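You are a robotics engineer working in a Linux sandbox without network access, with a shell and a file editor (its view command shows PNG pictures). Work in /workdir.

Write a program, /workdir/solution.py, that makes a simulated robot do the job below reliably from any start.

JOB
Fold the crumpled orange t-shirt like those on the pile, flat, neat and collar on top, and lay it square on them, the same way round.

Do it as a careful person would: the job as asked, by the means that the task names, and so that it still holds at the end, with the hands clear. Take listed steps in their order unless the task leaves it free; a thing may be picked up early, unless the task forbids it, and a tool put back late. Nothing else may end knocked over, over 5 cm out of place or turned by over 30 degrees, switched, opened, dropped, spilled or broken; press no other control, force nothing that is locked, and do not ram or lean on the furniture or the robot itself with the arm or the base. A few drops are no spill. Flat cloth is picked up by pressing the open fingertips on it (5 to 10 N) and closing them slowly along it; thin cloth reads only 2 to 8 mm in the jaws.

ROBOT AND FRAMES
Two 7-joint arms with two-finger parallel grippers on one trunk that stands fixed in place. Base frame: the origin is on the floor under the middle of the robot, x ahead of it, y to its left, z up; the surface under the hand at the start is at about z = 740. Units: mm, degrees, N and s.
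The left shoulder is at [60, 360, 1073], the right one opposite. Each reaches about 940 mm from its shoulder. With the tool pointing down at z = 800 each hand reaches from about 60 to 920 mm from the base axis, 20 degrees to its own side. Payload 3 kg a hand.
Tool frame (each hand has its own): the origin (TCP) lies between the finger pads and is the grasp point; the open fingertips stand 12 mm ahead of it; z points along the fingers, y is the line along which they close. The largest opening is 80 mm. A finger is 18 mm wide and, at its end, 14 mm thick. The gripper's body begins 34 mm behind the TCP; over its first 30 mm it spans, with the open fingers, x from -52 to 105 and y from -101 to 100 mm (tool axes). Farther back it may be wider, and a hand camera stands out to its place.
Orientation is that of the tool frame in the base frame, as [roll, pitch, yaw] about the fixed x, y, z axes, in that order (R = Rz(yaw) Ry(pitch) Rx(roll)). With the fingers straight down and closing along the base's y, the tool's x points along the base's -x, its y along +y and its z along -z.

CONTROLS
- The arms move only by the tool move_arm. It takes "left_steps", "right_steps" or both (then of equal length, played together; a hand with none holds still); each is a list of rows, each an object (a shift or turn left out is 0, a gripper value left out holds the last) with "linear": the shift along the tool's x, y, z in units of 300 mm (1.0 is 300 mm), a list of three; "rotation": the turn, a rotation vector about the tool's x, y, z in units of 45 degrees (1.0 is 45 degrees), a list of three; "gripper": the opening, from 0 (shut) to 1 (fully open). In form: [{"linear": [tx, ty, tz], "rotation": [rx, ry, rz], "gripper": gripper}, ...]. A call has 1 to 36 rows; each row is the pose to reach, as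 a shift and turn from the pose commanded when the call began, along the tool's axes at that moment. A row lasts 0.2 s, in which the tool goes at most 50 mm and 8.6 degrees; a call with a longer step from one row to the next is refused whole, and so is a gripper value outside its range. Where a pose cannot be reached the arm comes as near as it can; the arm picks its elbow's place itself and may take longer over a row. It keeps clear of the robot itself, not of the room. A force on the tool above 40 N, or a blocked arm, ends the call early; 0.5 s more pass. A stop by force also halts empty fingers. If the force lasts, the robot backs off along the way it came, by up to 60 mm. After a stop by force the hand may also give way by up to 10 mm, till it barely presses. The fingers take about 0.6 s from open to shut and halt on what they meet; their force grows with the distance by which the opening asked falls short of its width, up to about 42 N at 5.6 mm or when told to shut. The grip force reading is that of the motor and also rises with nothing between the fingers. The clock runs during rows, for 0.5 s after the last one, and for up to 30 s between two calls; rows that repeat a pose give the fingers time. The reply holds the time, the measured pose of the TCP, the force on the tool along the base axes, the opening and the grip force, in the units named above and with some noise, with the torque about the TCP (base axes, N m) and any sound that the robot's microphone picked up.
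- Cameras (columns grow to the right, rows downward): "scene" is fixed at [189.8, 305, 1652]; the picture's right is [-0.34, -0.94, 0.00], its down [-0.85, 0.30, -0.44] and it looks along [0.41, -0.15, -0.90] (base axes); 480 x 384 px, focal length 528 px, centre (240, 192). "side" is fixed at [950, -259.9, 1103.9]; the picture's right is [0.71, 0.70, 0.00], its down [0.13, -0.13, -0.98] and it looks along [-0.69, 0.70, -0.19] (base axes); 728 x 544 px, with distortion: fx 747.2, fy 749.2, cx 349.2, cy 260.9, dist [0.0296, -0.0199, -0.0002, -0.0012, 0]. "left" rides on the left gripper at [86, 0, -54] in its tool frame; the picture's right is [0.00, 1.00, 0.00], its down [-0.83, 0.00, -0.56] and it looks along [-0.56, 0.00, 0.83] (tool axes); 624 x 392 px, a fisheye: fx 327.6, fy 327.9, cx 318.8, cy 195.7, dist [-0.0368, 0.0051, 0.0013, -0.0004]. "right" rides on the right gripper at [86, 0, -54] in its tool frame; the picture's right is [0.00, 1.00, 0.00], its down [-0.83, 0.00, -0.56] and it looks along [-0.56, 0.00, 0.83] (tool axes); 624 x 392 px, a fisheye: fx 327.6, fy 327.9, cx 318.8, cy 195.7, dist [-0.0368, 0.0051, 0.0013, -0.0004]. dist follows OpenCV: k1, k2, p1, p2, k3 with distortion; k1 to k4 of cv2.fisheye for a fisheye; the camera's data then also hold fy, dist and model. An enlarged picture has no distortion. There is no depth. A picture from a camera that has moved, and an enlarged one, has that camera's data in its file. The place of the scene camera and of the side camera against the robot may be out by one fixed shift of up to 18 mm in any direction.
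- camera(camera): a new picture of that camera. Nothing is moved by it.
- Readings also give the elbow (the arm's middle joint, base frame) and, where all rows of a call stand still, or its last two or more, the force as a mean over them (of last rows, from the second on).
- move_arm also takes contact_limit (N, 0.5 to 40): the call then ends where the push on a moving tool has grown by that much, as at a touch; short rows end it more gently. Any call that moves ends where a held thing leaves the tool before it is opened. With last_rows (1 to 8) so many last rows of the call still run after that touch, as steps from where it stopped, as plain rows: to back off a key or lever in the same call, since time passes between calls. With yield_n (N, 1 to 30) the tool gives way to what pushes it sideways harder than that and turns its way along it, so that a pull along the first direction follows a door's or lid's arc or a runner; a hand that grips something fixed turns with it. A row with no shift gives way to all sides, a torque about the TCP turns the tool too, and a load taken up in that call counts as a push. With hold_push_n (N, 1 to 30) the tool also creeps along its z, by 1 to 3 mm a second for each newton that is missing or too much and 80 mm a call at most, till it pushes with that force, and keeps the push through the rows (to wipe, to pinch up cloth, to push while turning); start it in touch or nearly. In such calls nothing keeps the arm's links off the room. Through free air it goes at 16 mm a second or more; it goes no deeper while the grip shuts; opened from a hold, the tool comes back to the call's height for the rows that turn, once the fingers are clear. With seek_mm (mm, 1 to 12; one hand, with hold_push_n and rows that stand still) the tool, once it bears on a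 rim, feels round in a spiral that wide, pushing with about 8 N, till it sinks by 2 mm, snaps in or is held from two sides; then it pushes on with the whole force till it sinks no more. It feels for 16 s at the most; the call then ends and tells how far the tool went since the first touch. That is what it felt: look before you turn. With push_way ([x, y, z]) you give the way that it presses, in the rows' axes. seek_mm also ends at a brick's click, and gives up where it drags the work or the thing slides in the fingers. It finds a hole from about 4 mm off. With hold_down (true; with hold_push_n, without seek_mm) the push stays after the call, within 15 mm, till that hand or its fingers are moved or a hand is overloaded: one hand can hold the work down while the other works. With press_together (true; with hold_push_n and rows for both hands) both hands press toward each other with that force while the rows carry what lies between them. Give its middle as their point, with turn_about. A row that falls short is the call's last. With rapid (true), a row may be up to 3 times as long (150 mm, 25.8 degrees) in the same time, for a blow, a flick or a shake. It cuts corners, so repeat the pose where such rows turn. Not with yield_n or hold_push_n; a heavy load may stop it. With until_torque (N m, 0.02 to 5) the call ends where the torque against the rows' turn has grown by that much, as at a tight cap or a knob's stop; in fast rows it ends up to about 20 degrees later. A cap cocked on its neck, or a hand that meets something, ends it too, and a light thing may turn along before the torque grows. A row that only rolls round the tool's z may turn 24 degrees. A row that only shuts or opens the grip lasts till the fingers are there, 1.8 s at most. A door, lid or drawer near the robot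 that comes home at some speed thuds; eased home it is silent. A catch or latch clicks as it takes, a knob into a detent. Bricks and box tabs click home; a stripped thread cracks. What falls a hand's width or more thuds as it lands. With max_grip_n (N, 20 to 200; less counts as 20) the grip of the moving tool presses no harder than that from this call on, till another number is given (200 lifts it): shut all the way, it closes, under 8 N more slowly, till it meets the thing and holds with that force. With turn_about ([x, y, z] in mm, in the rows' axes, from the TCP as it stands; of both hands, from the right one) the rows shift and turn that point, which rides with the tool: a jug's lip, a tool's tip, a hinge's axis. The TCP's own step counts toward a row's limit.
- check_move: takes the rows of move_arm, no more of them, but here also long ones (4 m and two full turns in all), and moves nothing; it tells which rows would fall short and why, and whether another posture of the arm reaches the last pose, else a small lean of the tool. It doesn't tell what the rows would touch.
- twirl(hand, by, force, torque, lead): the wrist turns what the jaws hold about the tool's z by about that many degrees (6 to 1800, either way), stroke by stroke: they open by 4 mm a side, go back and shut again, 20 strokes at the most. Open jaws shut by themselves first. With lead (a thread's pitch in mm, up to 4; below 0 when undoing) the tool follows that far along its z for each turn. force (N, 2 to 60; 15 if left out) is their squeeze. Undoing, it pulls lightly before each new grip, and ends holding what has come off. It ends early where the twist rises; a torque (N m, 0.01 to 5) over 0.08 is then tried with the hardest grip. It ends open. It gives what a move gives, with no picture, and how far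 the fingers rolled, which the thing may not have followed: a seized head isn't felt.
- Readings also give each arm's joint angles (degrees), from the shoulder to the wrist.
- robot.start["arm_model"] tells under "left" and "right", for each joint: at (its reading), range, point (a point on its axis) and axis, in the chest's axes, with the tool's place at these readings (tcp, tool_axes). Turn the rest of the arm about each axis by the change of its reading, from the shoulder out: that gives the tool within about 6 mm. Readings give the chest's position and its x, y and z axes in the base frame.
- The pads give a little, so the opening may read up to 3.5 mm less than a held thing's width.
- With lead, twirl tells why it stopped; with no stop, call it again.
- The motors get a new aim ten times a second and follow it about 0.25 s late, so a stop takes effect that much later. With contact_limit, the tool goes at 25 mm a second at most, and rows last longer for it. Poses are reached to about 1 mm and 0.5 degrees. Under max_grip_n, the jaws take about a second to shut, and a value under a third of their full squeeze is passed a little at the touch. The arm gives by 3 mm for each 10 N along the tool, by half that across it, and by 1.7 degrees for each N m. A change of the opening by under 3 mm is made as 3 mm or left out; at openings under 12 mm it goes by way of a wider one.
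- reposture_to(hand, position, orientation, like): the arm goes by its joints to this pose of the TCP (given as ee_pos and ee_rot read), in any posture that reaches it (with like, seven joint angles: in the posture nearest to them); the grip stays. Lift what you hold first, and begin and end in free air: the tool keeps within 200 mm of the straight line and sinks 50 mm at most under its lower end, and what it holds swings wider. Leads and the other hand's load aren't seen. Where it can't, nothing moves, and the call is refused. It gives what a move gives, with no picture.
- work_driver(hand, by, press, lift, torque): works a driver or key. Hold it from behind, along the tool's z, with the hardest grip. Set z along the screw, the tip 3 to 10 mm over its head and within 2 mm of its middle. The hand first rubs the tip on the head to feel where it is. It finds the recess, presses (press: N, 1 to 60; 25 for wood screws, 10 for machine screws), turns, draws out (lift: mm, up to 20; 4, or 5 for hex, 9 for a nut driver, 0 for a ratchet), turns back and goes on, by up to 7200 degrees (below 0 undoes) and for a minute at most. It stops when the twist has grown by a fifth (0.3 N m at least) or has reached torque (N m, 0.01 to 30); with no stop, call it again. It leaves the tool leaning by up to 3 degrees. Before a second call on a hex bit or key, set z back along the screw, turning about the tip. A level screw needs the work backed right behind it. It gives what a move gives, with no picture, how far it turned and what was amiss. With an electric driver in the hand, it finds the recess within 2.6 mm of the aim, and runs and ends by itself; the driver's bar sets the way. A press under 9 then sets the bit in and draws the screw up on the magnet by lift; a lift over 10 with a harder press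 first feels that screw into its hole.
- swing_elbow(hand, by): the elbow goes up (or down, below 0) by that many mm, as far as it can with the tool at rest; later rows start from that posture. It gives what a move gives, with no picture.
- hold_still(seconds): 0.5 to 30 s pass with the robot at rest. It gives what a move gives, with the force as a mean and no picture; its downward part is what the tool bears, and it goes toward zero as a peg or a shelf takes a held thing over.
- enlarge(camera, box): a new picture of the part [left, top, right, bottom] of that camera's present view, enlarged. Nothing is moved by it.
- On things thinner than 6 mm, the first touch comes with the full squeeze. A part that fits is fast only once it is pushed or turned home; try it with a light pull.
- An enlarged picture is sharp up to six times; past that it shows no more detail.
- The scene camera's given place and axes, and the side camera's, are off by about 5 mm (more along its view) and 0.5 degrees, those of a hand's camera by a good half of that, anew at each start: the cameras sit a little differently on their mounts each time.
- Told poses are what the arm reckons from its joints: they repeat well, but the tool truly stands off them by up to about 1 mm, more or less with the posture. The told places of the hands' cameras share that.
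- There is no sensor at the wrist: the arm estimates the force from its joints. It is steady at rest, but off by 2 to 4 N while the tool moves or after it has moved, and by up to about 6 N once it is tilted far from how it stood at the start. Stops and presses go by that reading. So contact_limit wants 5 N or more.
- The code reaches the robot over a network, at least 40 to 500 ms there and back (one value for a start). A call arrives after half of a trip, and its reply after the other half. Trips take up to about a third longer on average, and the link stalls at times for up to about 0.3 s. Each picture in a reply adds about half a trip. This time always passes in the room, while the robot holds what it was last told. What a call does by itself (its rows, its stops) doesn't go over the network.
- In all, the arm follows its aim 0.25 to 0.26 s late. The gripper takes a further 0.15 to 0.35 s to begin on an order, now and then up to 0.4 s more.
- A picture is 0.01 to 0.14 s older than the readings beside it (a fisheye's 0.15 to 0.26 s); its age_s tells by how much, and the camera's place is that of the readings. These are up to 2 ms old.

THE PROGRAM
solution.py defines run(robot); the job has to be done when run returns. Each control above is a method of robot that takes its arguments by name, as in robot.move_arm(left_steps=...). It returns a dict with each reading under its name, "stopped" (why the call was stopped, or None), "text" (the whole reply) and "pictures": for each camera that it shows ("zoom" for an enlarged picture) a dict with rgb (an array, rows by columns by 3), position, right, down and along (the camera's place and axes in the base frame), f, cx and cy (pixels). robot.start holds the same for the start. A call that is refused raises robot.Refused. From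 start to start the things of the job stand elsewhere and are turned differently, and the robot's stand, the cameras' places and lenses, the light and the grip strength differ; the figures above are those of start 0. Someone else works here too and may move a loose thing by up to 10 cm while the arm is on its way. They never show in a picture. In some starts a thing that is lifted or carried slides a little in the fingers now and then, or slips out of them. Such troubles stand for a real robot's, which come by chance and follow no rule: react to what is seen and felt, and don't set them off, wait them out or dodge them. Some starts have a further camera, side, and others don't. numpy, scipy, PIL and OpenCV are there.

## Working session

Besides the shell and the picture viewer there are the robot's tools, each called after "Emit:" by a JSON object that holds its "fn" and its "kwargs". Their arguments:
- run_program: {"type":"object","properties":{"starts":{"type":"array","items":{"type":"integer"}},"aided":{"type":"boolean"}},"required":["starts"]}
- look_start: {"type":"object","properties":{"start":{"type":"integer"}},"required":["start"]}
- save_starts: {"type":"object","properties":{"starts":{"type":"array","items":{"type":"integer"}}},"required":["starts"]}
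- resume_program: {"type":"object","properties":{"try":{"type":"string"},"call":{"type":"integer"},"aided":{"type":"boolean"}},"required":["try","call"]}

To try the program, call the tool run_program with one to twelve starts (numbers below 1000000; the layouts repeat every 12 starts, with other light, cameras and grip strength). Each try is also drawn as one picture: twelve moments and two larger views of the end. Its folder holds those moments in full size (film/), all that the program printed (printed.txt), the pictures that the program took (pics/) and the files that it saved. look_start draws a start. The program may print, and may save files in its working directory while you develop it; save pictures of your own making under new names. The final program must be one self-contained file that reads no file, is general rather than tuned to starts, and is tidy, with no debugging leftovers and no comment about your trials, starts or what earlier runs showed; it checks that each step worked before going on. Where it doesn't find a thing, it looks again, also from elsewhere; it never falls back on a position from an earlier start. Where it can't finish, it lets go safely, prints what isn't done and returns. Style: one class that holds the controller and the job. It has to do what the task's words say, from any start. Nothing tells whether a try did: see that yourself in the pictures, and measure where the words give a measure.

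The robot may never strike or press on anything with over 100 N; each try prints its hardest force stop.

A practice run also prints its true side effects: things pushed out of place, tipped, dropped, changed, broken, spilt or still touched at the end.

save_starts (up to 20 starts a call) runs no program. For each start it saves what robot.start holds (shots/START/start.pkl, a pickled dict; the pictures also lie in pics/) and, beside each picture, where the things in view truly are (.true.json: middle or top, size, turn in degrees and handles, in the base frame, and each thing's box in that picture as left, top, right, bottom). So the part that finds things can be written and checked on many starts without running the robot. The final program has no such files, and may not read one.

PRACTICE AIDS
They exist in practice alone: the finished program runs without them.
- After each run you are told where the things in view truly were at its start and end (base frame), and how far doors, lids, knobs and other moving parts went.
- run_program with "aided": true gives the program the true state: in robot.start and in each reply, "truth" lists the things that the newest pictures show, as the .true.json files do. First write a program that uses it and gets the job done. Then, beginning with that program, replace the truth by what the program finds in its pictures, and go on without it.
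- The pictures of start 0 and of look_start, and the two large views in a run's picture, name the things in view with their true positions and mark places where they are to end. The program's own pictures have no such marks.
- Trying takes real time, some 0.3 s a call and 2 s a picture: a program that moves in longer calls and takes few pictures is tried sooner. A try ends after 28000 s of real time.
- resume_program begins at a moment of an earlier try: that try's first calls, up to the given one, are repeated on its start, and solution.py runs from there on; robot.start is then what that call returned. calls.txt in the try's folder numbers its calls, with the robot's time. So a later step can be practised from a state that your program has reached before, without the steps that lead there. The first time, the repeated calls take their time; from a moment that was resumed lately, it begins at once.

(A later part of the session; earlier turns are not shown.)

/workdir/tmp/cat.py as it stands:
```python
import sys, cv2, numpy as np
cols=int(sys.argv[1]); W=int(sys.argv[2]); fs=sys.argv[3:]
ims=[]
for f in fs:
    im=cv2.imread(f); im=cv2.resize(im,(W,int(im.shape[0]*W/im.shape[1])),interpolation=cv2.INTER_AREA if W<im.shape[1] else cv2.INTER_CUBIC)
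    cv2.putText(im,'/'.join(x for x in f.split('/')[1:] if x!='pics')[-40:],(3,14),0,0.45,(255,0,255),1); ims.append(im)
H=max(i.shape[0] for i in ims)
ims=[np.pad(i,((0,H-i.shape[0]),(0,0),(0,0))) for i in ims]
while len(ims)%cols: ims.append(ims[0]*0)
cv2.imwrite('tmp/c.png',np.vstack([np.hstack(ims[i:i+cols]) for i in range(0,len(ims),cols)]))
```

View /workdir/tmp/c1.png

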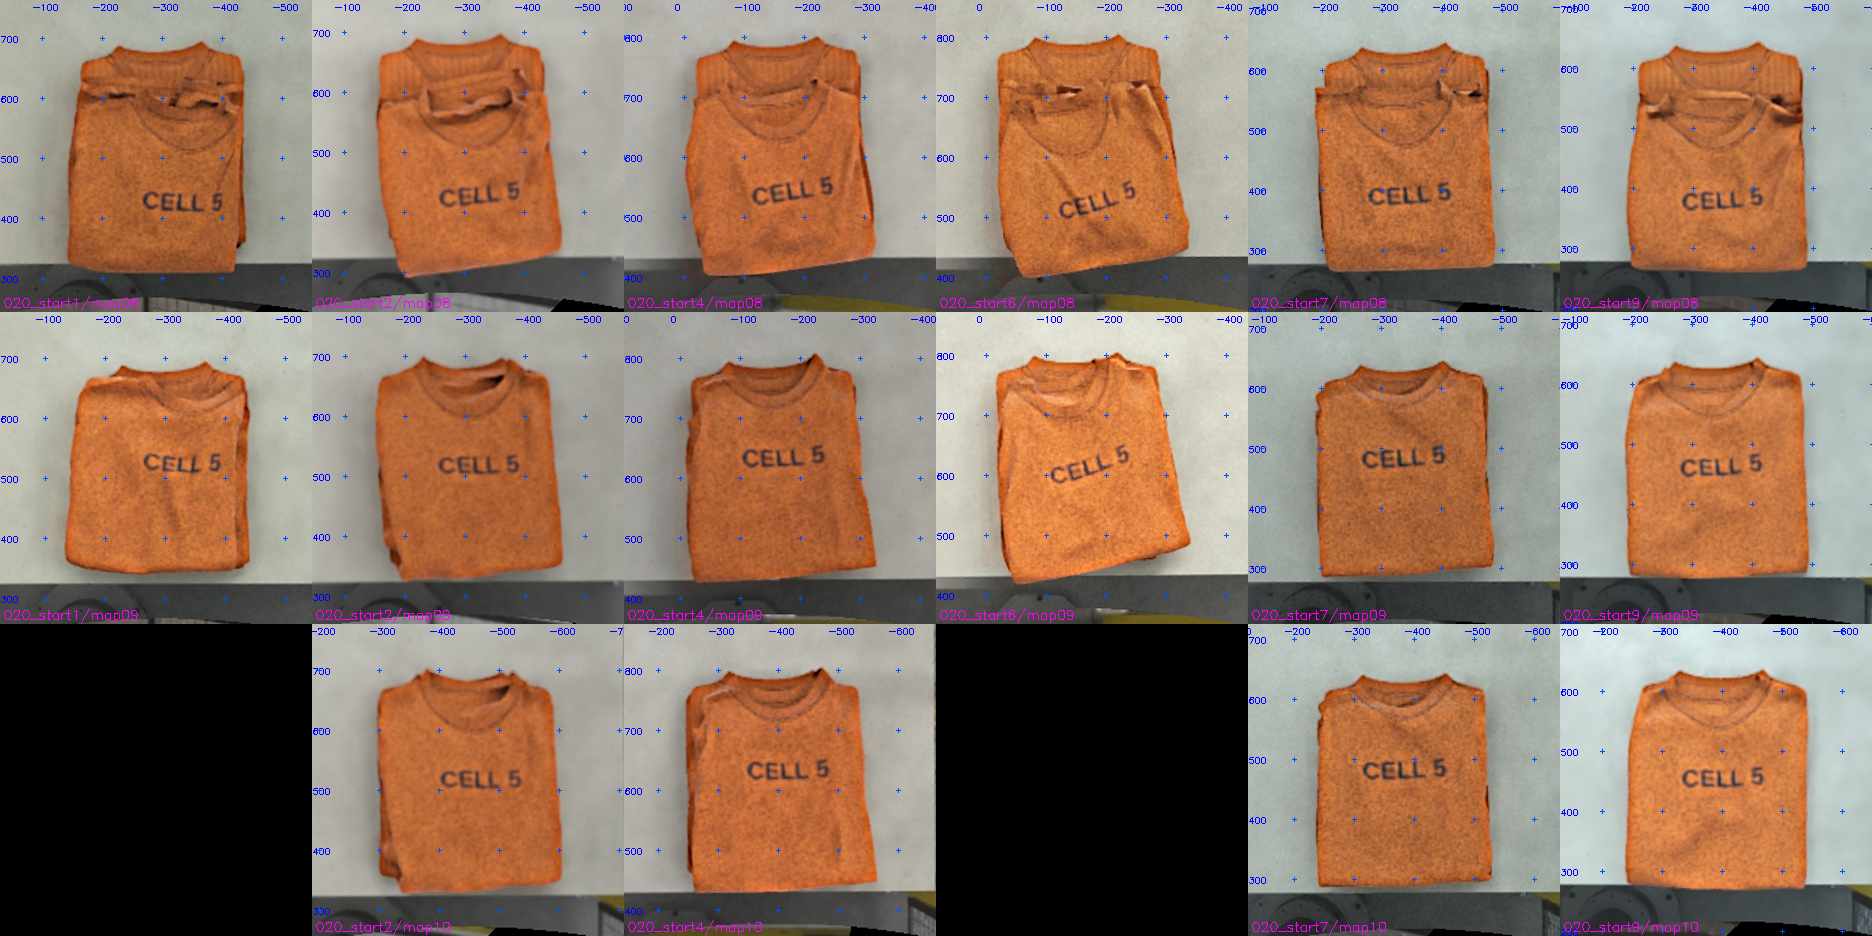

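View /workdir/tmp/c2.png

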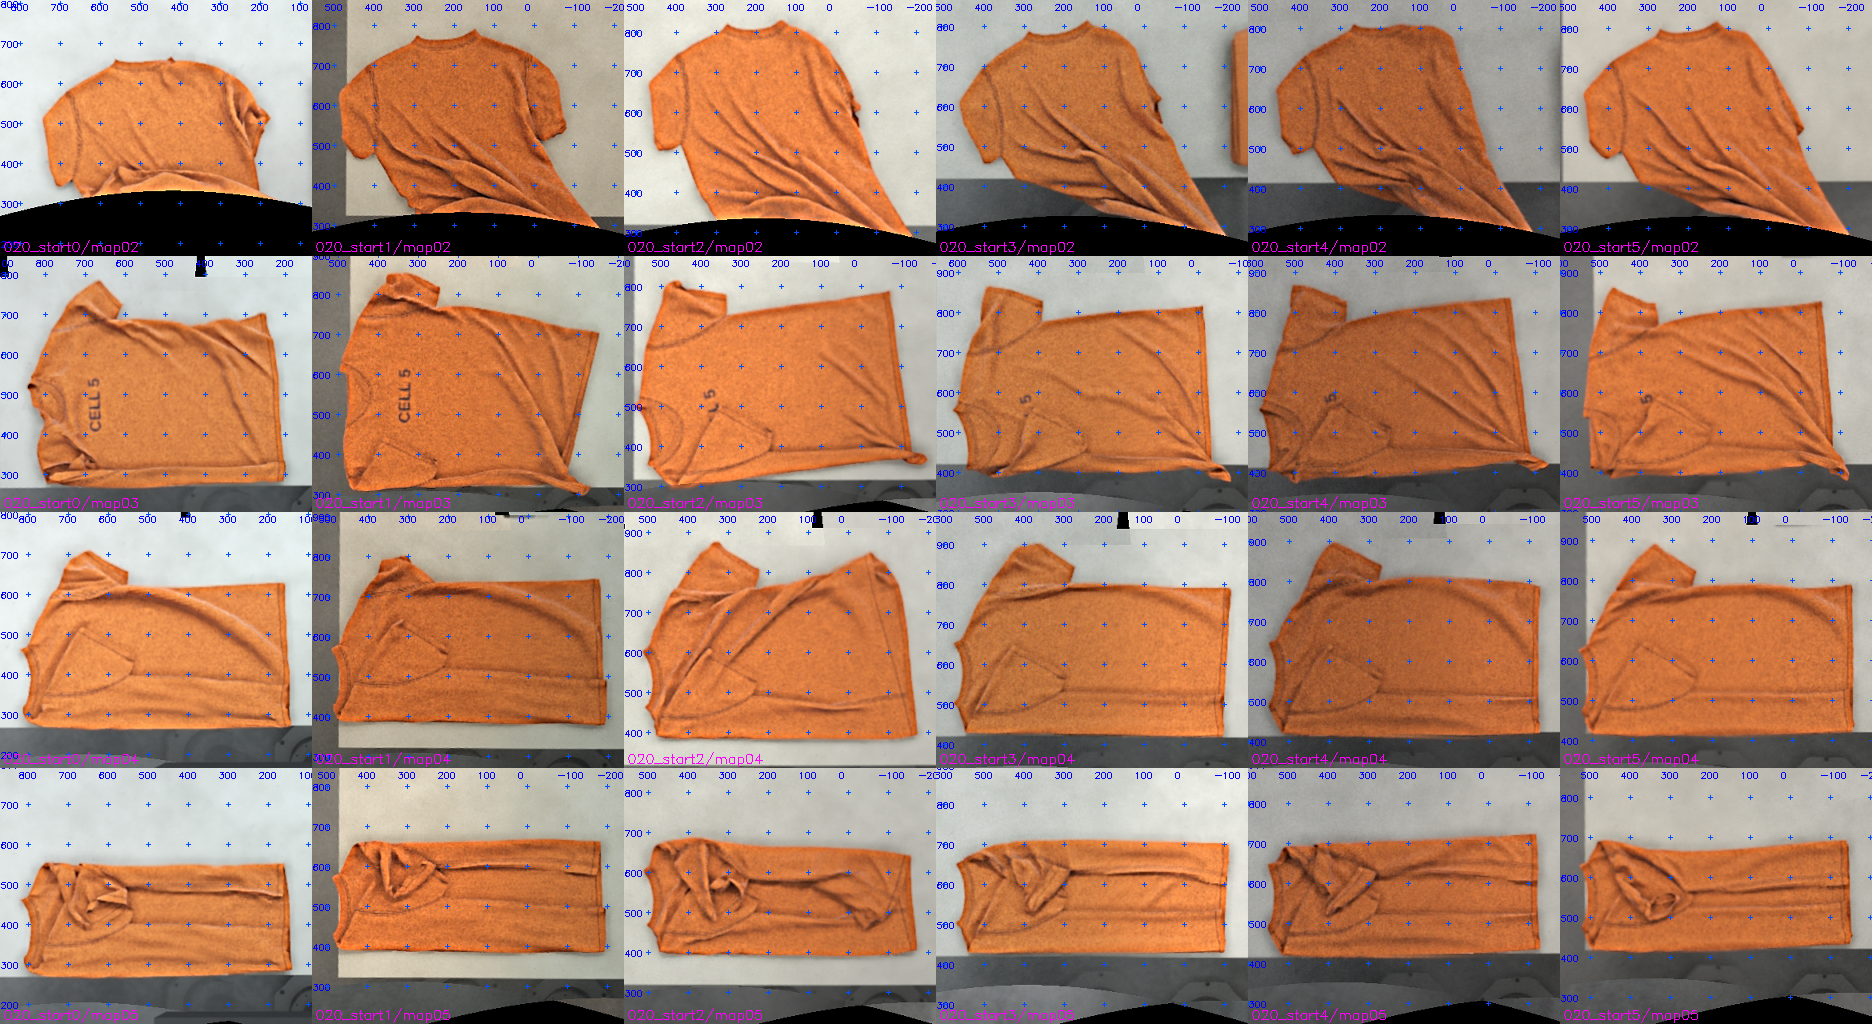

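View /workdir/tmp/c3.png

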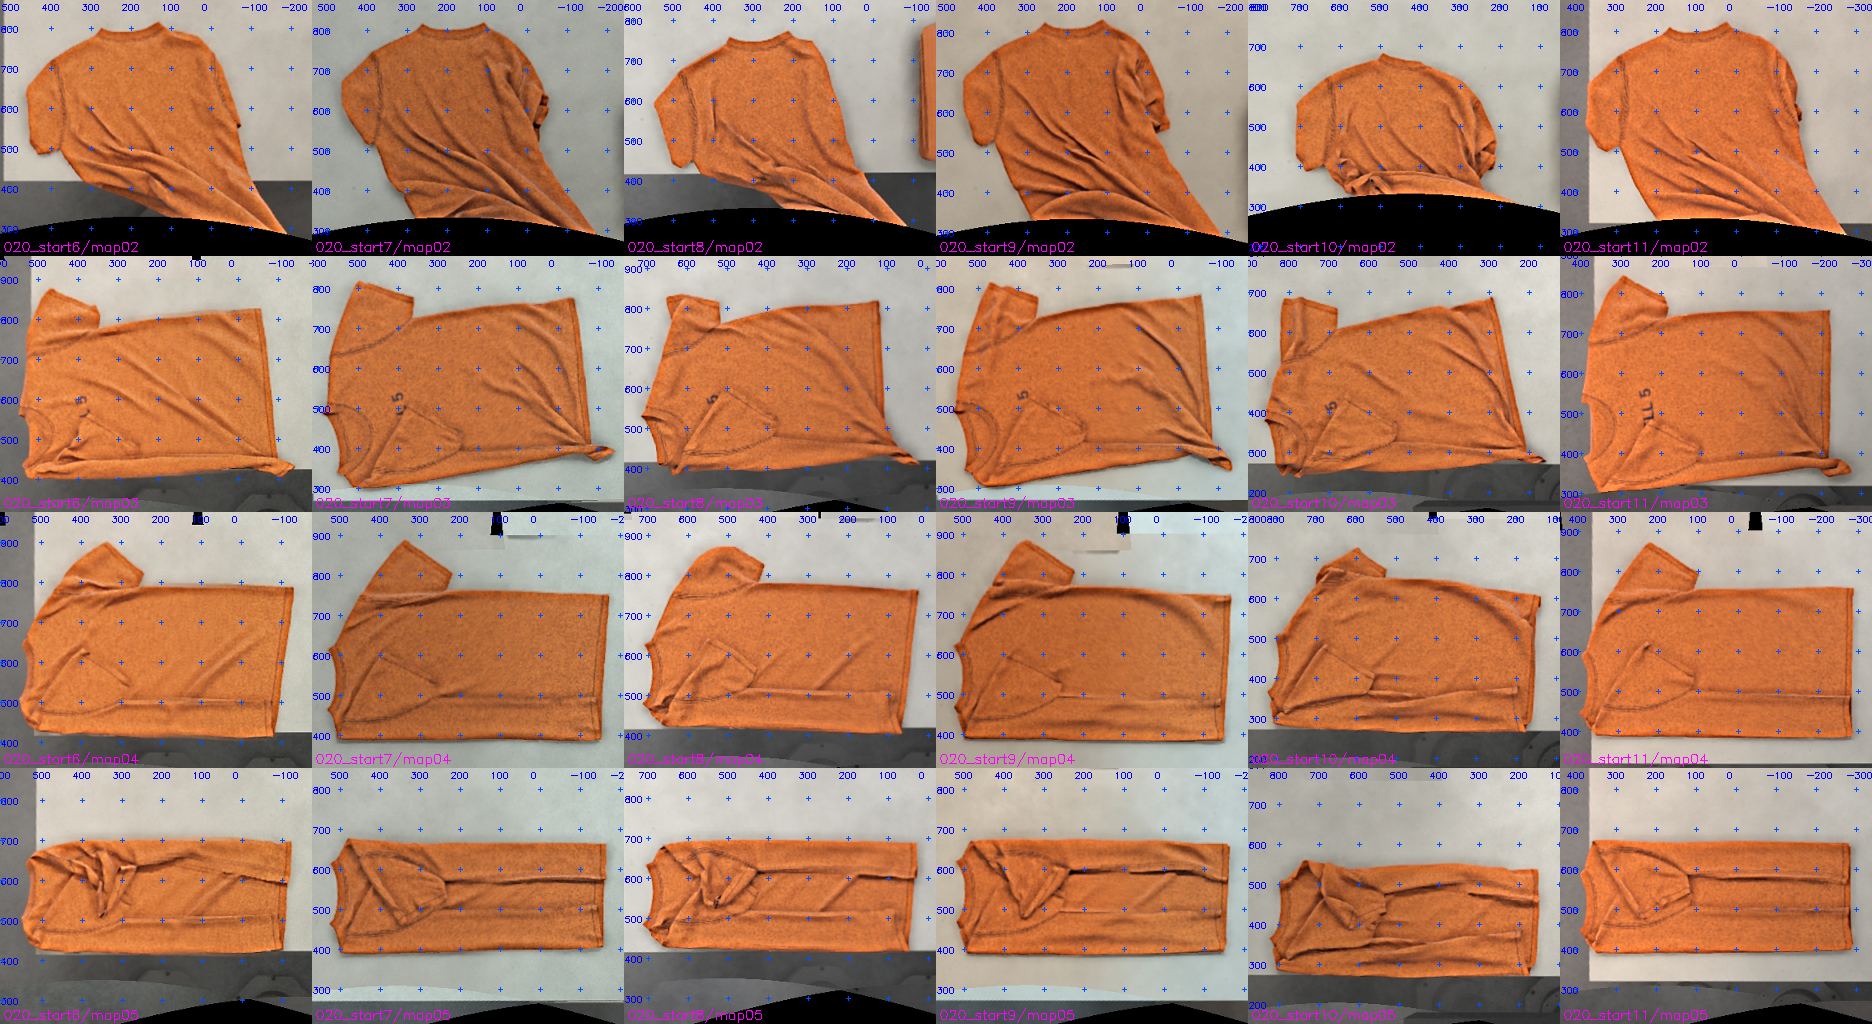

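```bash
cd /workdir && for s in 1 2 4 6 7 9; do echo "== $s"; grep -E "^(variant|map (7|8|9|10) |packet|corners|pile|aside|draw)" runs/020_start$s/log.txt | cut -c1-330; done
```

```text
== 1
variant {'HEM_SWEEP': 0.4, 'PACKET_SWEEP': 0.5, 'PACKET_BITE': 54.0, 'TUG_OPENING': 40.0, 'TUG_HEIGHT': 45.0}
pile [ 519. -543.] 0.0 (353.99993896484375, 277.99993896484375)
packet [ 526.9 -186.1] 90.2 673.0 275.9 -1.4
corners [   3. -111.] [ -8. 114.]
corners [ 634. -104.] [671. 107.]
draw 130 50.1 0.0
corners [ 502. -114.] [545.  97.]
aside 240
pile [ 522.5 -300.8] 0.5 (353.86614990234375, 276.5069580078125)
map 7 after call 99 785.0 own [[622, 316, 747], [519, 357, 750], [639, 207, 753], [553, 220, 766]] neck [515.0, 345.0, 742.0] cor [[667, 326, 756], [405, 356, 765], [390, 34, 754], [663, 21, 767]] {True: ([532.0, -303.0], -88.0), False: ([538.0, -306.0], -91.0)}
packet [539.6  27.7] 89.6 340.0 291.2 -3.3
corners [ 298. -108.] [338. 115.]
map 8 after call 121 817.0 own [[609, -218, 798], [628, -336, 817], [451, -202, 799], [461, -266, 784]] neck [585.0, -336.0, 795.0] cor [[636, -167, 792], [331, -138, 769], [311, -423, 772], [626, -435, 798]] {True: ([532.0, -303.0], -88.0), False: ([538.0, -306.0], -91.0)}
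map 9 after call 140 821.0 own [[608, -221, 794], [632, -326, 791], [531, -199, 800], [525, -252, 785]] neck [651.0, -333.0, 781.0] cor [[673, -174, 789], [365, -135, 777], [352, -411, 801], [673, -418, 786]] {True: ([532.0, -303.0], -88.0), False: ([538.0, -306.0], -91.0)}
== 2
variant {'HEM_SWEEP': 1.0, 'PACKET_SWEEP': 1.0, 'PACKET_BITE': 44.0, 'TUG_OPENING': 40.0, 'TUG_HEIGHT': 20.0}
pile [ 522. -445.] 0.0 (356.0, 282.0)
packet [ 519.8 -161. ] 88.1 674.0 274.1 3.0
corners [  10. -100.] [-13.  99.]
corners [ 654. -112.] [636. 115.]
draw 130 100.1 0.0
corners [ 548. -124.] [528. 108.]
aside 150
pile [ 523.7 -298.6] 2.1 (355.9781494140625, 280.17828369140625)
map 7 after call 102 795.0 own [[581, 345, 746], [535, 367, 749], [598, 269, 753], [526, 257, 768]] neck [539.0, 396.0, 742.0] cor [[684, 84, 771], [676, 379, 755], [402, 365, 754], [416, 65, 753]] {True: ([532.0, -296.0], -88.0), False: ([538.0, -300.0], -91.0)}
packet [558.4  62.5] 93.9 351.0 296.1 2.0
corners [ 323. -117.] [323. 115.]
map 8 after call 123 839.0 own [[550, -256, 785], [595, -299, 784], [478, -257, 805], [455, -320, 787]] neck [585.0, -301.0, 785.0] cor [[642, -394, 788], [599, -154, 783], [298, -199, 783], [335, -464, 758]] {True: ([533.0, -296.0], -88.0), False: ([538.0, -300.0], -91.0)}
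map 9 after call 142 839.0 own [[557, -253, 785], [596, -298, 783], [551, -247, 800], [503, -305, 785]] neck [683.0, -296.0, 781.0] cor [[669, -432, 779], [665, -162, 798], [336, -192, 801], [353, -458, 775]] {True: ([533.0, -296.0], -88.0), False: ([538.0, -300.0], -91.0)}
map 10 after call 152 839.0 own [[558, -401, 785], [597, -446, 783], [553, -395, 800], [504, -452, 785]] neck [691.0, -444.0, 781.0] cor [[667, -581, 776], [668, -312, 798], [339, -336, 800], [350, -602, 771]] {True: ([535.0, -435.0], -90.0), False: ([541.0, -424.0], -91.0)}
== 4
variant {'HEM_SWEEP': 1.0, 'PACKET_SWEEP': 0.5, 'PACKET_BITE': 44.0, 'TUG_OPENING': 40.0, 'TUG_HEIGHT': 45.0}
pile [ 625. -396.] 0.0 (358.0, 280.0)
packet [ 575.5 -122.9] 92.2 676.0 289.3 -0.9
corners [  -4. -120.] [ -1. 115.]
corners [ 644. -114.] [658. 105.]
draw 185 125.6 0.0
corners [ 483. -113.] [486.  96.]
aside 240
pile [ 628.  -158.9] 1.5 (356.62652587890625, 281.0865478515625)
map 7 after call 87 794.0 own [[652, 335, 746], [502, 343, 756], [636, 255, 745], [545, 235, 748]] neck [581.0, 371.0, 742.0] cor [[720, 60, 758], [654, 387, 742], [431, 347, 750], [429, 45, 746]] {True: ([630.0, -156.0], -88.0), False: ([636.0, -160.0], -91.0)}
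packet [581.6  36.1] 94.4 352.0 290.2 -4.5
corners [ 319. -113.] [332. 111.]
map 8 after call 109 818.0 own [[679, -64, 798], [704, -218, 798], [572, -99, 811], [558, -165, 784]] neck [699.0, -134.0, 788.0] cor [[726, -280, 788], [696, -9, 785], [395, -27, 759], [430, -320, 746]] {True: ([630.0, -156.0], -88.0), False: ([636.0, -160.0], -91.0)}
map 9 after call 126 822.0 own [[688, -71, 792], [711, -211, 788], [635, -107, 811], [581, -162, 784]] neck [766.0, -146.0, 781.0] cor [[772, -282, 788], [752, -32, 787], [424, -20, 781], [451, -320, 804]] {True: ([630.0, -156.0], -88.0), False: ([636.0, -160.0], -91.0)}
map 10 after call 137 822.0 own [[691, -313, 792], [710, -455, 788], [638, -348, 811], [582, -402, 784]] neck [767.0, -392.0, 781.0] cor [[769, -528, 789], [756, -277, 788], [427, -255, 783], [447, -556, 801]] {True: ([632.0, -384.0], -90.0), False: ([639.0, -370.0], -91.0)}
== 6
variant {'HEM_SWEEP': 1.0, 'PACKET_SWEEP': 0.5, 'PACKET_BITE': 54.0, 'TUG_OPENING': 28.0, 'TUG_HEIGHT': 20.0}
pile [ 623. -492.] 0.0 (358.0, 276.0)
packet [ 560.8 -108.4] 90.0 661.0 283.5 -0.6
corners [ -12. -111.] [  6. 108.]
corners [645. -92.] [645. 107.]
draw 200 67.7 0.0
corners [ 475. -133.] [465.  60.]
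aside 335
pile [ 631.2 -156.7] 2.0 (353.0605773925781, 277.9656066894531)
map 7 after call 92 791.0 own [[659, 388, 745], [550, 370, 766], [662, 258, 745], [569, 207, 754]] neck [633.0, 385.0, 742.0] cor [[722, 385, 772], [491, 385, 744], [440, 79, 760], [725, 65, 761]] {True: ([634.0, -158.0], -89.0), False: ([640.0, -160.0], -91.0)}
packet [588.1  61.3] 87.8 348.0 285.4 -10.4
corners [ 333. -103.] [321. 105.]
map 8 after call 115 820.0 own [[711, -93, 808], [707, -215, 796], [528, -187, 785], [495, -205, 788]] neck [689.0, -119.0, 799.0] cor [[720, -284, 805], [725, -26, 797], [389, -54, 749], [439, -343, 769]] {True: ([634.0, -158.0], -89.0), False: ([640.0, -160.0], -91.0)}
map 9 after call 132 820.0 own [[719, -93, 798], [713, -216, 790], [585, -186, 784], [515, -192, 784]] neck [758.0, -115.0, 781.0] cor [[761, -277, 793], [766, -44, 787], [419, -46, 779], [481, -340, 784]] {True: ([634.0, -158.0], -89.0), False: ([640.0, -160.0], -91.0)}
== 7
variant {'HEM_SWEEP': 0.4, 'PACKET_SWEEP': 0.5, 'PACKET_BITE': 54.0, 'TUG_OPENING': 40.0, 'TUG_HEIGHT': 20.0}
pile [ 475. -393.] 0.0 (354.0, 278.0)
packet [ 535.9 -156.1] 90.7 681.0 269.7 1.6
corners [ -10. -104.] [  1. 105.]
corners [ 649. -121.] [660. 112.]
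draw 145 123.4 0.0
corners [ 513. -127.] [524. 108.]
aside 50
pile [ 473.  -344.2] 2.3 (353.07769775390625, 280.57562255859375)
map 7 after call 91 785.0 own [[617, 363, 749], [486, 349, 751], [595, 270, 745], [493, 226, 758]] neck [553.0, 374.0, 742.0] cor [[685, 346, 748], [403, 367, 755], [393, 65, 750], [669, 43, 761]] {True: ([480.0, -342.0], -88.0), False: ([486.0, -348.0], -91.0)}
packet [534.  41.] 90.0 355.0 286.0 0.0
corners [ 322. -117.] [331. 113.]
map 8 after call 114 814.0 own [[575, -254, 790], [545, -388, 794], [429, -293, 794], [418, -368, 784]] neck [564.0, -323.0, 786.0] cor [[580, -464, 788], [572, -188, 787], [264, -205, 765], [271, -490, 759]] {True: ([480.0, -342.0], -88.0), False: ([486.0, -348.0], -91.0)}
map 9 after call 132 818.0 own [[575, -253, 783], [554, -384, 794], [484, -291, 793], [452, -365, 784]] neck [595.0, -319.0, 781.0] cor [[615, -467, 790], [605, -201, 781], [288, -203, 793], [308, -487, 799]] {True: ([480.0, -342.0], -88.0), False: ([486.0, -348.0], -91.0)}
map 10 after call 141 817.0 own [[576, -300, 783], [551, -431, 794], [484, -336, 794], [449, -409, 784]] neck [594.0, -367.0, 781.0] cor [[610, -516, 790], [607, -249, 781], [290, -242, 794], [302, -526, 799]] {True: ([479.0, -383.0], -90.0), False: ([486.0, -382.0], -91.0)}
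== 9
variant {'HEM_SWEEP': 1.0, 'PACKET_SWEEP': 1.0, 'PACKET_BITE': 44.0, 'TUG_OPENING': 28.0, 'TUG_HEIGHT': 45.0}
pile [ 474. -399.] 0.0 (352.0, 278.0)
packet [ 530.4 -157. ] 89.7 674.0 285.3 1.6
corners [  -3. -107.] [  2. 108.]
corners [ 654. -114.] [659. 117.]
draw 150 122.4 0.0
corners [ 522. -117.] [513. 108.]
aside 55
pile [ 474. -345.] 0.0 (352.0, 278.0)
map 7 after call 90 780.0 own [[603, 356, 747], [458, 328, 755], [593, 269, 745], [494, 231, 750]] neck [554.0, 368.0, 742.0] cor [[687, 48, 759], [669, 359, 743], [399, 359, 746], [400, 47, 759]] {True: ([479.0, -341.0], -88.0), False: ([485.0, -347.0], -90.0)}
packet [550.3  32.9] 92.3 350.0 296.6 -3.2
corners [ 327. -115.] [335. 118.]
map 8 after call 112 819.0 own [[554, -276, 788], [527, -422, 797], [430, -299, 795], [355, -342, 789]] neck [541.0, -322.0, 786.0] cor [[561, -469, 789], [562, -207, 786], [265, -191, 759], [265, -489, 769]] {True: ([479.0, -341.0], -88.0), False: ([485.0, -347.0], -90.0)}
map 9 after call 130 822.0 own [[553, -276, 788], [530, -424, 795], [501, -299, 795], [423, -340, 786]] neck [619.0, -317.0, 781.0] cor [[617, -475, 787], [603, -196, 783], [282, -191, 787], [286, -488, 789]] {True: ([479.0, -341.0], -88.0), False: ([485.0, -347.0], -90.0)}
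map 10 after call 139 821.0 own [[549, -334, 788], [519, -480, 795], [495, -354, 794], [416, -391, 786]] neck [613.0, -378.0, 781.0] cor [[603, -535, 787], [602, -256, 783], [280, -236, 787], [271, -532, 789]] {True: ([474.0, -392.0], -90.0), False: ([482.0, -391.0], -92.0)}
```

```bash
cd /workdir && cut -c1-200 runs/020_start7/log.txt | sed -n 1,200p | sed -e 's/ j\[[^]]*\]//g' | cut -c1-130; cat shots/7/pics/*scene.true.json | head -c 2500
```

```text
variant {'HEM_SWEEP': 0.4, 'PACKET_SWEEP': 0.5, 'PACKET_BITE': 54.0, 'TUG_OPENING': 40.0, 'TUG_HEIGHT': 20.0}
  #1 t=2.1 (2) l[449,151,1292] F[1,1,0] o80.1 r[450,-348,1292] F[0,2,0] o80.1
table 268.0 624.0 -676.0
pile [ 475. -393.] 0.0 (354.0, 278.0)
work [ 530. -144.]
map 1 after call 3 848.0 own [[512, -179, 745], [301, 210, 742], [625, 113, 745], [621, 37, 741]] neck [581.0, 93.0, 779.0] cor [[
  #4 t=8.6 (11) l[314,195,852] F[1,-1,0] o31.9 r[490,-161,852] F[-2,1,-2] o31.9
  #5 t=9.8 (13) l[314,195,792] F[0,-2,1] o31.9 r[490,-161,792] F[1,2,-1] o31.9
  #6 t=14.0 (93) l[314,194,756] F[1,0,1] o31.9 r[490,-161,757] F[-1,0,1] o31.9
  #7 t=15.6 (130) l[314,194,756] F[1,0,1] o31.9 r[490,-161,757] F[-1,0,1] o31.7
  #8 t=16.7 (138) l[314,194,756] F[0,0,4] o31.9 r[490,-161,756] F[0,1,3] o31.9
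  #9 t=18.3 (164) l[314,193,756] F[1,-1,7] o14.7 r[491,-161,756] F[0,2,3] o14.3
  #10 t=19.8 (223) l[314,194,756] F[0,-1,6] o4.4 r[490,-162,757] F[0,1,4] o3.1
  #11 t=26.6 (315) l[820,416,1442] F[-2,0,0] o3.7 r[821,-14,1439] F[-1,1,-1] o3.1
  #13 t=32.1 (364) l[340,415,1062] F[1,0,0] o3.5 r[340,-14,1061] F[0,1,-2] o2.9
  #14 t=33.5 (379) l[340,415,1062] F[0,0,1] o39.6 r[340,-15,1061] F[0,1,-2] o2.9
  #15 t=35.4 (394) l[340,416,1142] F[0,0,0] o39.6 r[340,-15,1061] F[0,1,-2] o2.9
  #16 t=36.6 (406) l[340,416,1142] F[-1,1,0] o39.6 r[319,-85,1011] F[1,1,0] o2.9
  #17 t=40.2 (439) l[570,180,1292] F[1,-1,-1] o79.6 r[321,-85,1011] F[2,2,-1] o2.9
map 2 after call 18 1005.0 own [[320, -111, 1003], [269, 221, 748], [635, 420, 741], [590, -39, 745]] neck [808.0, 185.0, 742.0] c
shoulder [744.  52.]
  #19 t=44.1 (476) l[744,53,824] F[0,0,1] o49.5 r[320,-85,1011] F[2,1,-2] o2.9
  #20 t=45.5 (486) l[744,52,764] F[-1,1,0] o49.5 r[321,-85,1011] F[1,1,-1] o2.9
  #21 t=47.3 (502) l[745,53,755] F[-1,1,6] o49.5 r[320,-85,1011] F[1,1,-1] o2.9
  #22 t=48.3 (511) l[745,53,755] F[-1,1,6] o49.5 r[320,-85,1011] F[1,1,-1] o2.9
  #23 t=50.9 (533) l[745,53,755] F[-1,1,5] o23.1 r[320,-85,1011] F[1,1,-1] o2.9
  #24 t=53.2 (555) l[745,53,755] F[-1,0,5] o4.4 r[320,-85,1011] F[1,1,-1] o2.9
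  #25 t=59.6 (632) l[924,472,1352] F[-2,-1,-1] o4.4 r[856,-128,1230] F[1,2,-1] o2.9
  #27 t=66.8 (717) l[340,471,768] F[1,-2,0] o4.4 r[399,-129,768] F[-2,2,0] o2.9
  #29 t=73.2 (768) l[340,471,768] F[1,-1,0] o40.3 r[399,-129,768] F[-2,1,0] o39.8
  #30 t=75.2 (785) l[307,471,848] F[1,-1,0] o40.3 r[367,-129,847] F[0,2,-2] o39.8
  #31 t=78.9 (788) l[549,356,1292] F[2,0,0] o80.1 r[510,-144,1291] F[-2,1,-1] o79.9
map 3 after call 33 773.0 own [[394, -144, 753], [777, -40, 745], [799, 509, 741], [500, 382, 748]] neck [424.0, 551.0, 742.0] cor
chest [420. 574.] 105.0 87.99106 78.51972
hem [773.2 -42.3] 94.6 4.5 -1.9
spots [582.9 553.5] [673.9 -30.2] 590.7
  #34 t=84.4 (796) l[582,554,824] F[0,0,0] o44.0 r[674,-30,822] F[0,1,-2] o43.8
  #35 t=85.8 (801) l[583,554,764] F[0,-1,1] o44.0 r[674,-30,762] F[-1,3,-3] o43.8
  #36 t=88.0 (820) l[583,554,756] F[-1,0,1] o44.0 r[673,-30,756] F[0,2,1] o43.8
  #37 t=89.5 (834) l[583,554,756] F[-1,0,1] o44.0 r[673,-30,756] F[0,2,0] o43.8
  #38 t=90.5 (843) l[583,554,755] F[-2,-1,6] o44.0 r[673,-30,755] F[-1,1,3] o43.8
  #39 t=92.8 (863) l[583,554,755] F[-2,0,7] o21.8 r[674,-29,755] F[-1,2,3] o21.6
  #40 t=98.6 (919) l[583,554,755] F[0,0,6] o5.3 r[673,-30,756] F[0,2,3] o4.6
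  #41 t=104.7 (986) l[936,486,1293] F[-3,0,-1] o4.4 r[845,-130,1218] F[0,4,-1] o4.4
  #43 t=111.3 (1051) l[408,488,768] F[1,0,1] o4.2 r[403,-129,768] F[0,1,-2] o4.4
  #45 t=113.2 (1070) l[408,488,767] F[1,0,1] o40.3 r[403,-129,768] F[0,0,-2] o40.5
  #46 t=115.0 (1083) l[375,489,847] F[1,-1,0] o40.3 r[371,-129,848] F[0,2,-2] o40.5
  #47 t=118.6 (1085) l[551,353,1291] F[1,-1,0] o80.1 r[510,-145,1292] F[0,2,-1] o80.1
map 4 after call 49 763.0 own [[743, -175, 742], [495, -140, 756], [591, 406, 748], [874, 360, 741]] neck [546.0, 510.0, 742.0] co
chest [536. 532.] 87.0 92.73824 80.464645
hem [ 750.3 -171. ] 87.6 2.5 1.5
near fold [116. 118. 119. 120. 123. 125. 130. 133. 135. 138. 142. 143.]
spots -94.7 -216.6 -582.2 -91.2
  #50 t=123.9 (1093) l[869,336,821] F[0,0,0] o44.0 r[743,-150,823] F[1,2,-1] o44.0
  #51 t=125.3 (1097) l[870,336,761] F[0,0,1] o44.0 r[744,-149,765] F[0,2,-1] o44.0
  #52 t=127.2 (1114) l[871,336,756] F[-1,0,2] o44.0 r[743,-149,755] F[0,1,0] o44.0
  #53 t=128.4 (1123) l[870,336,756] F[-1,0,2] o44.0 r[744,-149,755] F[0,1,2] o44.0
  #54 t=129.4 (1133) l[870,336,756] F[-2,0,5] o44.0 r[744,-149,755] F[0,1,3] o44.0
  #55 t=135.3 (1184) l[870,336,756] F[-2,-1,6] o22.4 r[744,-149,755] F[-1,1,3] o22.4
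  #56 t=141.2 (1232) l[870,336,756] F[-1,-2,5] o5.1 r[744,-149,755] F[1,2,3] o2.9
  #57 t=146.1 (1283) l[492,343,765] F[0,-1,2] o4.8 r[601,-146,765] F[1,1,0] o2.9
  #59 t=148.1 (1307) l[492,343,765] F[0,-1,1] o39.8 r[601,-146,765] F[1,1,0] o39.8
  #60 t=150.2 (1324) l[433,344,845] F[1,1,0] o39.8 r[542,-146,845] F[1,1,-1] o39.8
  #61 t=155.0 (1328) l[550,354,1293] F[0,-1,0] o79.9 r[509,-144,1292] F[1,0,0] o79.9
  #62 t=158.2 (1330) l[550,356,1292] F[1,0,0] o79.9 r[510,-144,1292] F[1,0,-1] o79.9
map 5 after call 64 769.0 own [[587, -168, 749], [512, -143, 757], [593, 402, 748], [498, 343, 765]] neck [547.0, 506.0, 742.0] co
packet [ 535.9 -156.1] 90.7 681.0 269.7 1.6
corners [ -10. -104.] [  1. 105.]
corners [ 649. -121.] [660. 112.]
  #65 t=165.6 (1338) l[643,-150,834] F[1,0,1] o47.7 r[431,-143,834] F[0,1,0] o48.0
  #66 t=167.8 (1341) l[640,-151,834] F[0,0,1] o47.7 r[431,-143,834] F[0,1,-1] o48.0
  #67 t=169.2 (1344) l[639,-151,774] F[0,1,1] o47.7 r[431,-142,774] F[0,2,0] o48.0
  #68 t=172.0 (1366) l[640,-151,758] F[-1,0,3] o48.0 r[431,-142,758] F[0,2,3] o47.7
  #69 t=173.4 (1380) l[640,-151,756] F[-1,0,9] o48.0 r[430,-142,758] F[1,4,3] o48.0
dip left 4.4
dip right 3.8
  #70 t=174.4 (1390) l[640,-151,756] F[2,0,6] o48.0 r[430,-142,757] F[1,3,6] o48.0
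  #71 t=177.1 (1423) l[640,-145,757] F[0,-2,7] o5.1 r[431,-134,758] F[1,1,8] o3.7
  #72 t=178.2 (1435) l[640,-145,757] F[0,-2,7] o5.1 r[431,-135,758] F[1,1,9] o3.7
draw 145 123.4 0.0
  #73 t=181.1 (1467) l[640,-237,874] F[-1,0,-1] o4.4 r[432,-229,875] F[-2,2,-1] o3.5
  #75 t=185.8 (1519) l[636,134,961] F[0,0,1] o4.4 r[428,143,958] F[-1,0,0] o3.5
map 6 after call 77 978.0 own [[594, 160, 977], [493, 179, 940], [593, 268, 748], [499, 209, 766]] neck [546.0, 372.0, 742.0] cor 
corners [ 513. -127.] [524. 108.]
  #78 t=190.2 (1571) l[656,319,770] F[-2,-1,3] o4.8 r[423,326,768] F[0,1,6] o3.7
  #80 t=192.7 (1600) l[656,319,769] F[-1,1,2] o39.6 r[423,326,767] F[0,1,0] o39.6
  #81 t=194.7 (1619) l[655,382,849] F[-1,0,0] o39.8 r[422,389,846] F[0,1,-1] o39.6
  #82 t=196.2 (1620) l[655,382,969] F[0,0,1] o39.8 r[422,390,965] F[0,0,-1] o39.6
  #83 t=202.1 (1627) l[477,346,1289] F[0,-2,0] o79.9 r[474,-392,1003] F[1,1,1] o79.6
aside 50
  #84 t=204.2 (1629) l[477,346,1290] F[1,-2,0] o79.9 r[484,-577,904] F[0,2,-1] o79.6
  #85 t=206.2 (1630) l[477,346,1290] F[1,-2,-1] o79.9 r[484,-573,760] F[0,1,1] o79.6
  #86 t=208.6 (1633) l[477,346,1290] F[1,-2,-1] o79.9 r[484,-498,760] F[0,0,0] o79.6
  #88 t=211.4 (1639) l[477,346,1290] F[1,-2,0] o79.9 r[484,-547,904] F[-1,2,0] o79.6
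  #89 t=214.9 (1641) l[477,346,1290] F[-1,0,1] o79.9 r[445,-340,1293] F[0,0,-2] o79.6
pile [ 473.  -344.2] 2.3 (353.07769775390625, 280.57562255859375)
map 7 after call 91 785.0 own [[617, 363, 749], [486, 349, 751], [595, 270, 745], [493, 226, 758]] neck [553.0, 374.0, 742.0] cor 
packet [534.  41.] 90.0 355.0 286.0 0.0
corners [ 322. -117.] [331. 113.]
  #92 t=222.8 (1649) l[650,341,846] F[0,0,1] o63.8 r[422,350,844] F[-1,1,-1] o63.6
  #93 t=225.9 (1651) l[650,341,846] F[0,0,0] o63.8 r[421,350,848] F[0,1,-1] o63.6
  #94 t=227.4 (1655) l[650,341,786] F[-1,-1,1] o63.8 r[421,350,788] F[-1,2,0] o63.6
  #95 t=231.3 (1694) l[651,341,760] F[0,0,3] o64.0 r[421,350,758] F[-1,2,2] o63.8
  #96 t=233.0 (1714) l[650,341,761] F[0,0,2] o63.8 r[421,350,758] F[0,3,2] o63.8
dip left 5.1
dip right 0.6
  #97 t=234.0 (1725) l[651,341,759] F[-1,0,2] o63.8 r[421,350,759] F[0,3,2] o63.6
  #98 t=241.6 (1823) l[652,327,762] F[1,0,10] o8.8 r[421,336,760] F[0,1,6] o7.7
  #99 t=242.7 (1838) l[652,327,762] F[1,0,10] o8.8 r[421,336,760] F[0,1,6] o7.7
  #100 t=244.5 (1866) l[653,273,861] F[0,0,1] o7.7 r[419,272,859] F[1,2,-1] o7.5
  #103 t=254.5 (2017) l[258,-68,1113] F[-1,-1,-1] o7.5 r[265,-303,1109] F[1,1,-2] o7.0
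  #104 t=257.5 (2051) l[247,-235,1104] F[0,-1,0] o7.5 r[254,-469,1100] F[1,2,-1] o7.0
  #106 t=262.6 (2128) l[518,-223,813] F[-1,-1,4] o7.9 r[527,-457,808] F[-2,1,3] o7.5
  #108 t=269.9 (2221) l[518,-222,811] F[0,0,1] o39.8 r[527,-458,807] F[0,0,1] o40.5
  #109 t=271.9 (2247) l[580,-220,890] F[0,0,0] o39.8 r[589,-456,888] F[0,2,0] o40.5
  #110 t=273.4 (2251) l[581,-220,990] F[0,0,0] o39.8 r[589,-456,988] F[2,0,1] o40.5
  #111 t=278.0 (2254) l[452,349,1294] F[1,0,0] o79.9 r[443,-347,1288] F[-1,2,0] o80.1
  #112 t=280.6 (2256) l[452,348,1293] F[1,0,0] o79.9 r[443,-344,1292] F[0,1,1] o80.1
map 8 after call 114 814.0 own [[575, -254, 790], [545, -388, 794], [429, -293, 794], [418, -368, 784]] neck [564.0, -323.0, 786.0
  #115 t=286.4 (2264) l[515,-227,887] F[0,-2,1] o39.8 r[523,-452,886] F[-1,0,1] o40.0
  #116 t=288.5 (2266) l[515,-226,888] F[0,-2,0] o39.8 r[523,-453,886] F[-1,0,1] o40.0
  #117 t=290.7 (2269) l[514,-227,827] F[-1,0,0] o39.8 r[523,-453,826] F[2,0,-1] o40.0
  #118 t=294.4 (2302) l[515,-228,802] F[0,1,3] o40.0 r[523,-454,800] F[0,0,3] o40.0
  #119 t=296.1 (2326) l[515,-227,801] F[-1,0,3] o40.0 r[522,-454,801] F[0,0,2] o40.0
  #120 t=297.3 (2342) l[514,-227,801] F[0,0,5] o40.0 r[523,-454,800] F[1,0,3] o40.0
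  #121 t=299.1 (2369) l[514,-228,801] F[-3,0,5] o19.1 r[523,-454,800] F[0,0,3] o18.5
  #122 t=305.0 (2440) l[515,-228,801] F[-1,-1,5] o2.6 r[523,-454,800] F[0,0,3] o2.6
  #123 t=307.9 (2468) l[594,-220,803] F[-1,-2,3] o2.6 r[604,-454,802] F[2,1,0] o2.6
  #127 t=310.8 (2497) l[594,-221,802] F[1,0,2] o39.4 r[604,-454,803] F[3,1,0] o39.6
  #128 t=313.4 (2512) l[619,-220,880] F[0,0,0] o39.6 r[629,-452,883] F[1,0,0] o39.6
  #129 t=315.0 (2513) l[619,-220,982] F[-1,0,1] o39.6 r[629,-452,983] F[-2,1,-1] o39.6
  #130 t=319.5 (2515) l[448,348,1291] F[0,0,0] o79.6 r[443,-345,1292] F[0,1,0] o79.6
map 9 after call 132 818.0 own [[575, -253, 783], [554, -384, 794], [484, -291, 793], [452, -365, 784]] neck [595.0, -319.0, 781.0
  #133 t=324.3 (2521) l[449,348,1291] F[1,0,0] o79.6 r[475,-154,901] F[-2,2,-2] o79.6
  #134 t=326.3 (2523) l[448,348,1291] F[1,0,0] o79.6 r[476,-159,761] F[-2,1,-2] o79.6
  #135 t=328.8 (2534) l[448,348,1291] F[1,0,0] o79.6 r[479,-231,764] F[-3,7,8] o79.6
  #137 t=331.6 (2540) l[449,348,1291] F[2,0,0] o79.6 r[476,-184,902] F[-2,1,-1] o79.6
  #138 t=333.1 (2541) l[449,348,1291] F[2,0,1] o79.6 r[476,-184,1002] F[-1,0,-1] o79.6
  #139 t=337.6 (2543) l[448,349,1291] F[1,-1,0] o79.6 r[445,-393,1292] F[1,-1,-2] o79.6
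map 10 after call 141 817.0 own [[576, -300, 783], [551, -431, 794], [484, -336, 794], [449, -409, 784]] neck [594.0, -367.0, 781.
  #142 t=343.4 (2548) l[448,349,1291] F[1,-1,0] o79.6 r[462,-64,1062] F[1,2,-2] o79.6
  #143 t=349.1 (2551) l[448,350,1291] F[1,0,1] o79.6 r[462,-63,1062] F[-2,0,-2] o79.6
  #144 t=350.9 (2552) l[448,349,1291] F[1,0,1] o79.6 r[461,-64,862] F[-1,1,-1] o79.6
  #146 t=353.2 (2555) l[448,349,1291] F[1,0,0] o79.6 r[462,-64,1062] F[0,1,-3] o79.6
{"time_s": 0.0, "things": [{"name": "orange t-shirt", "centre": [528.0, 51.0, 768.0], "corners": [[675.0, 26.0, 782.0], [586.0, 203.0, 749.0], [301.0, 210.0, 742.0], [446.0, -174.0, 752.0]], "top_z": 848.0, "own_corners": [[512.0, -179.0, 745.0], [301.0, 210.0, 742.0], [625.0, 113.0, 745.0], [621.0, 37.0, 741.0]], "lies_open": 0.27, "neck": [581.0, 93.0, 779.0], "box": [93, 210, 289, 384]}, {"name": "folded orange t-shirt", "centre": [480.0, -394.0, 769.0], "size": [286.0, 372.0, 20.0], "yaw": -89.0, "tilt": 0, "foot_top_z": [760.0, 779.0], "box": [251, 66, 464, 244]}, {"name": "folded orange t-shirt", "centre": [486.0, -402.0, 749.0], "size": [286.0, 372.0, 20.0], "yaw": -91.0, "tilt": 0, "foot_top_z": [736.0, 762.0], "box": [283, 158, 464, 249]}]}
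```

```bash
cd /workdir && ls runs/020_start0 runs/020_start10 runs/020_start10/film && python tmp/cat.py 3 640 start0/pics/000_scene.png start0/pics/000_right.png runs/020_start10/map01.png runs/020_start10/film/$(ls runs/020_start10/film | tail -1) runs/020_start10/film/$(ls runs/020_start10/film | tail -2 | head -1) runs/020_start10/film/$(ls runs/020_start10/film | tail -3 | head -1); tail -22 runs/020_start10/log.txt | cut -c1-330
```

```text
runs/020_start0:
calls.txt
film
film.png
full.txt
hands07.png
log.txt
map01.png
map02.png
map03.png
map04.png
map05.png
map06.png
map07.png
pics
printed.txt
snap01_1.png
snap02_1.png
snap02_2.png
snap03_1.png
snap03_2.png
snap04_1.png
snap05_1.png
snap06_1.png
solution.py

runs/020_start10:
calls.txt
film
film.png
full.txt
log.txt
map01.png
map02.png
map03.png
map04.png
map05.png
map06.png
pics
printed.txt
snap01_1.png
snap02_1.png
snap02_2.png
snap03_1.png
snap03_2.png
snap04_1.png
snap05_1.png
solution.py

runs/020_start10/film:
00_0s.png
01_14s.png
02_28s.png
03_39s.png
04_57s.png
05_70s.png
06_87s.png
07_98s.png
08_111s.png
09_128s.png
10_148s.png
11_162s.png
  #59 t=129.8 (1226) l[359,609,844] F[2,1,1] o40.2 j[15,158,20,-130] r[436,181,843] F[0,1,0] o39.6 j[9,102,42,-28]
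  #60 t=133.2 (1230) l[440,656,1292] F[2,-2,0] o80.0 j[24,88,107,-37] r[403,155,1291] F[-1,2,1] o79.6 j[4,48,114,57]
map 5 after call 62 784.0 own [[476, 152, 749], [388, 193, 747], [459, 696, 749], [436, 627, 771]] neck [438.0, 800.0, 742.0] cor [[541, 155, 742], [509, 798, 742], [287, 809, 749], [272, 175, 754]] {True: ([480.0, -94.0], -89.0), False: ([486.0, -102.0], -91.0)}
packet [405.7 154.6] 89.6 666.0 277.1 0.6
corners [   0. -103.] [  8. 106.]
corners [ 629. -101.] [655. 106.]
  #63 t=139.1 (1238) l[507,168,834] F[0,0,1] o48.0 j[37,139,28,-138] r[299,177,834] F[0,1,1] o47.6 j[-3,122,28,91]
  #64 t=140.4 (1239) l[508,168,834] F[1,0,1] o48.0 j[21,139,26,-147] r[299,177,834] F[1,1,0] o47.6 j[-3,122,28,91]
  #65 t=141.5 (1243) l[509,168,774] F[3,0,0] o48.0 j[16,137,19,-141] r[299,178,774] F[0,1,1] o47.6 j[-5,119,23,94]
  #66 t=143.9 (1265) l[509,168,758] F[1,0,1] o48.0 j[14,136,17,-140] r[299,178,758] F[0,0,3] o47.6 j[-6,119,21,95]
  #67 t=145.4 (1278) l[509,168,759] F[2,0,0] o48.0 j[14,136,17,-140] r[299,178,758] F[0,1,3] o47.6 j[-6,119,21,96]
dip left 6.6
dip right 3.4
  #68 t=146.1 (1285) l[509,169,756] F[1,-1,2] o48.0 j[10,135,20,-136] r[299,178,757] F[1,0,5] o47.6 j[-6,119,19,96]
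  #69 t=148.3 (1310) l[510,176,758] F[1,-1,4] o4.0 j[10,135,20,-136] r[300,185,757] F[-1,-2,6] o3.8 j[-6,118,20,96]
  #70 t=149.1 (1319) l[510,176,758] F[1,-1,4] o4.0 j[10,135,20,-136] r[300,185,757] F[-1,-2,6] o3.8 j[-6,118,20,96]
draw 383.1 230.0 0.0
  #71 t=153.8 (1371) l[507,-101,982] F[1,0,0] o3.8 j[30,103,57,-125] r[299,-90,983] F[0,2,-1] o3.6 j[-14,161,49,84]
  #73 t=157.1 (1411) l[509,199,955] F[2,-1,-1] o3.8 j[22,140,42,-162] r[300,210,954] F[0,0,1] o3.6 j[-12,114,44,81]
map 6 after call 75 961.0 own [[484, 191, 949], [366, 247, 911], [465, 333, 748], [444, 262, 771]] neck [440.0, 434.0, 742.0] cor [[512, 435, 742], [288, 442, 750], [258, 91, 750], [552, 68, 756]] {True: ([480.0, -94.0], -89.0), False: ([486.0, -102.0], -91.0)}
corners [ 261. -112.] [297. 103.]
  #76 t=162.0 (1465) l[519,365,794] F[2,-1,0] o3.8 j[-11,144,17,-190] r[304,407,779] F[-1,0,0] o3.6 j[11,46,60,87] !! ['left hand SHORT: row 12 (row 12: the arm would meet the other arm; short by 13.0 mm and 0.0 degrees)']
```

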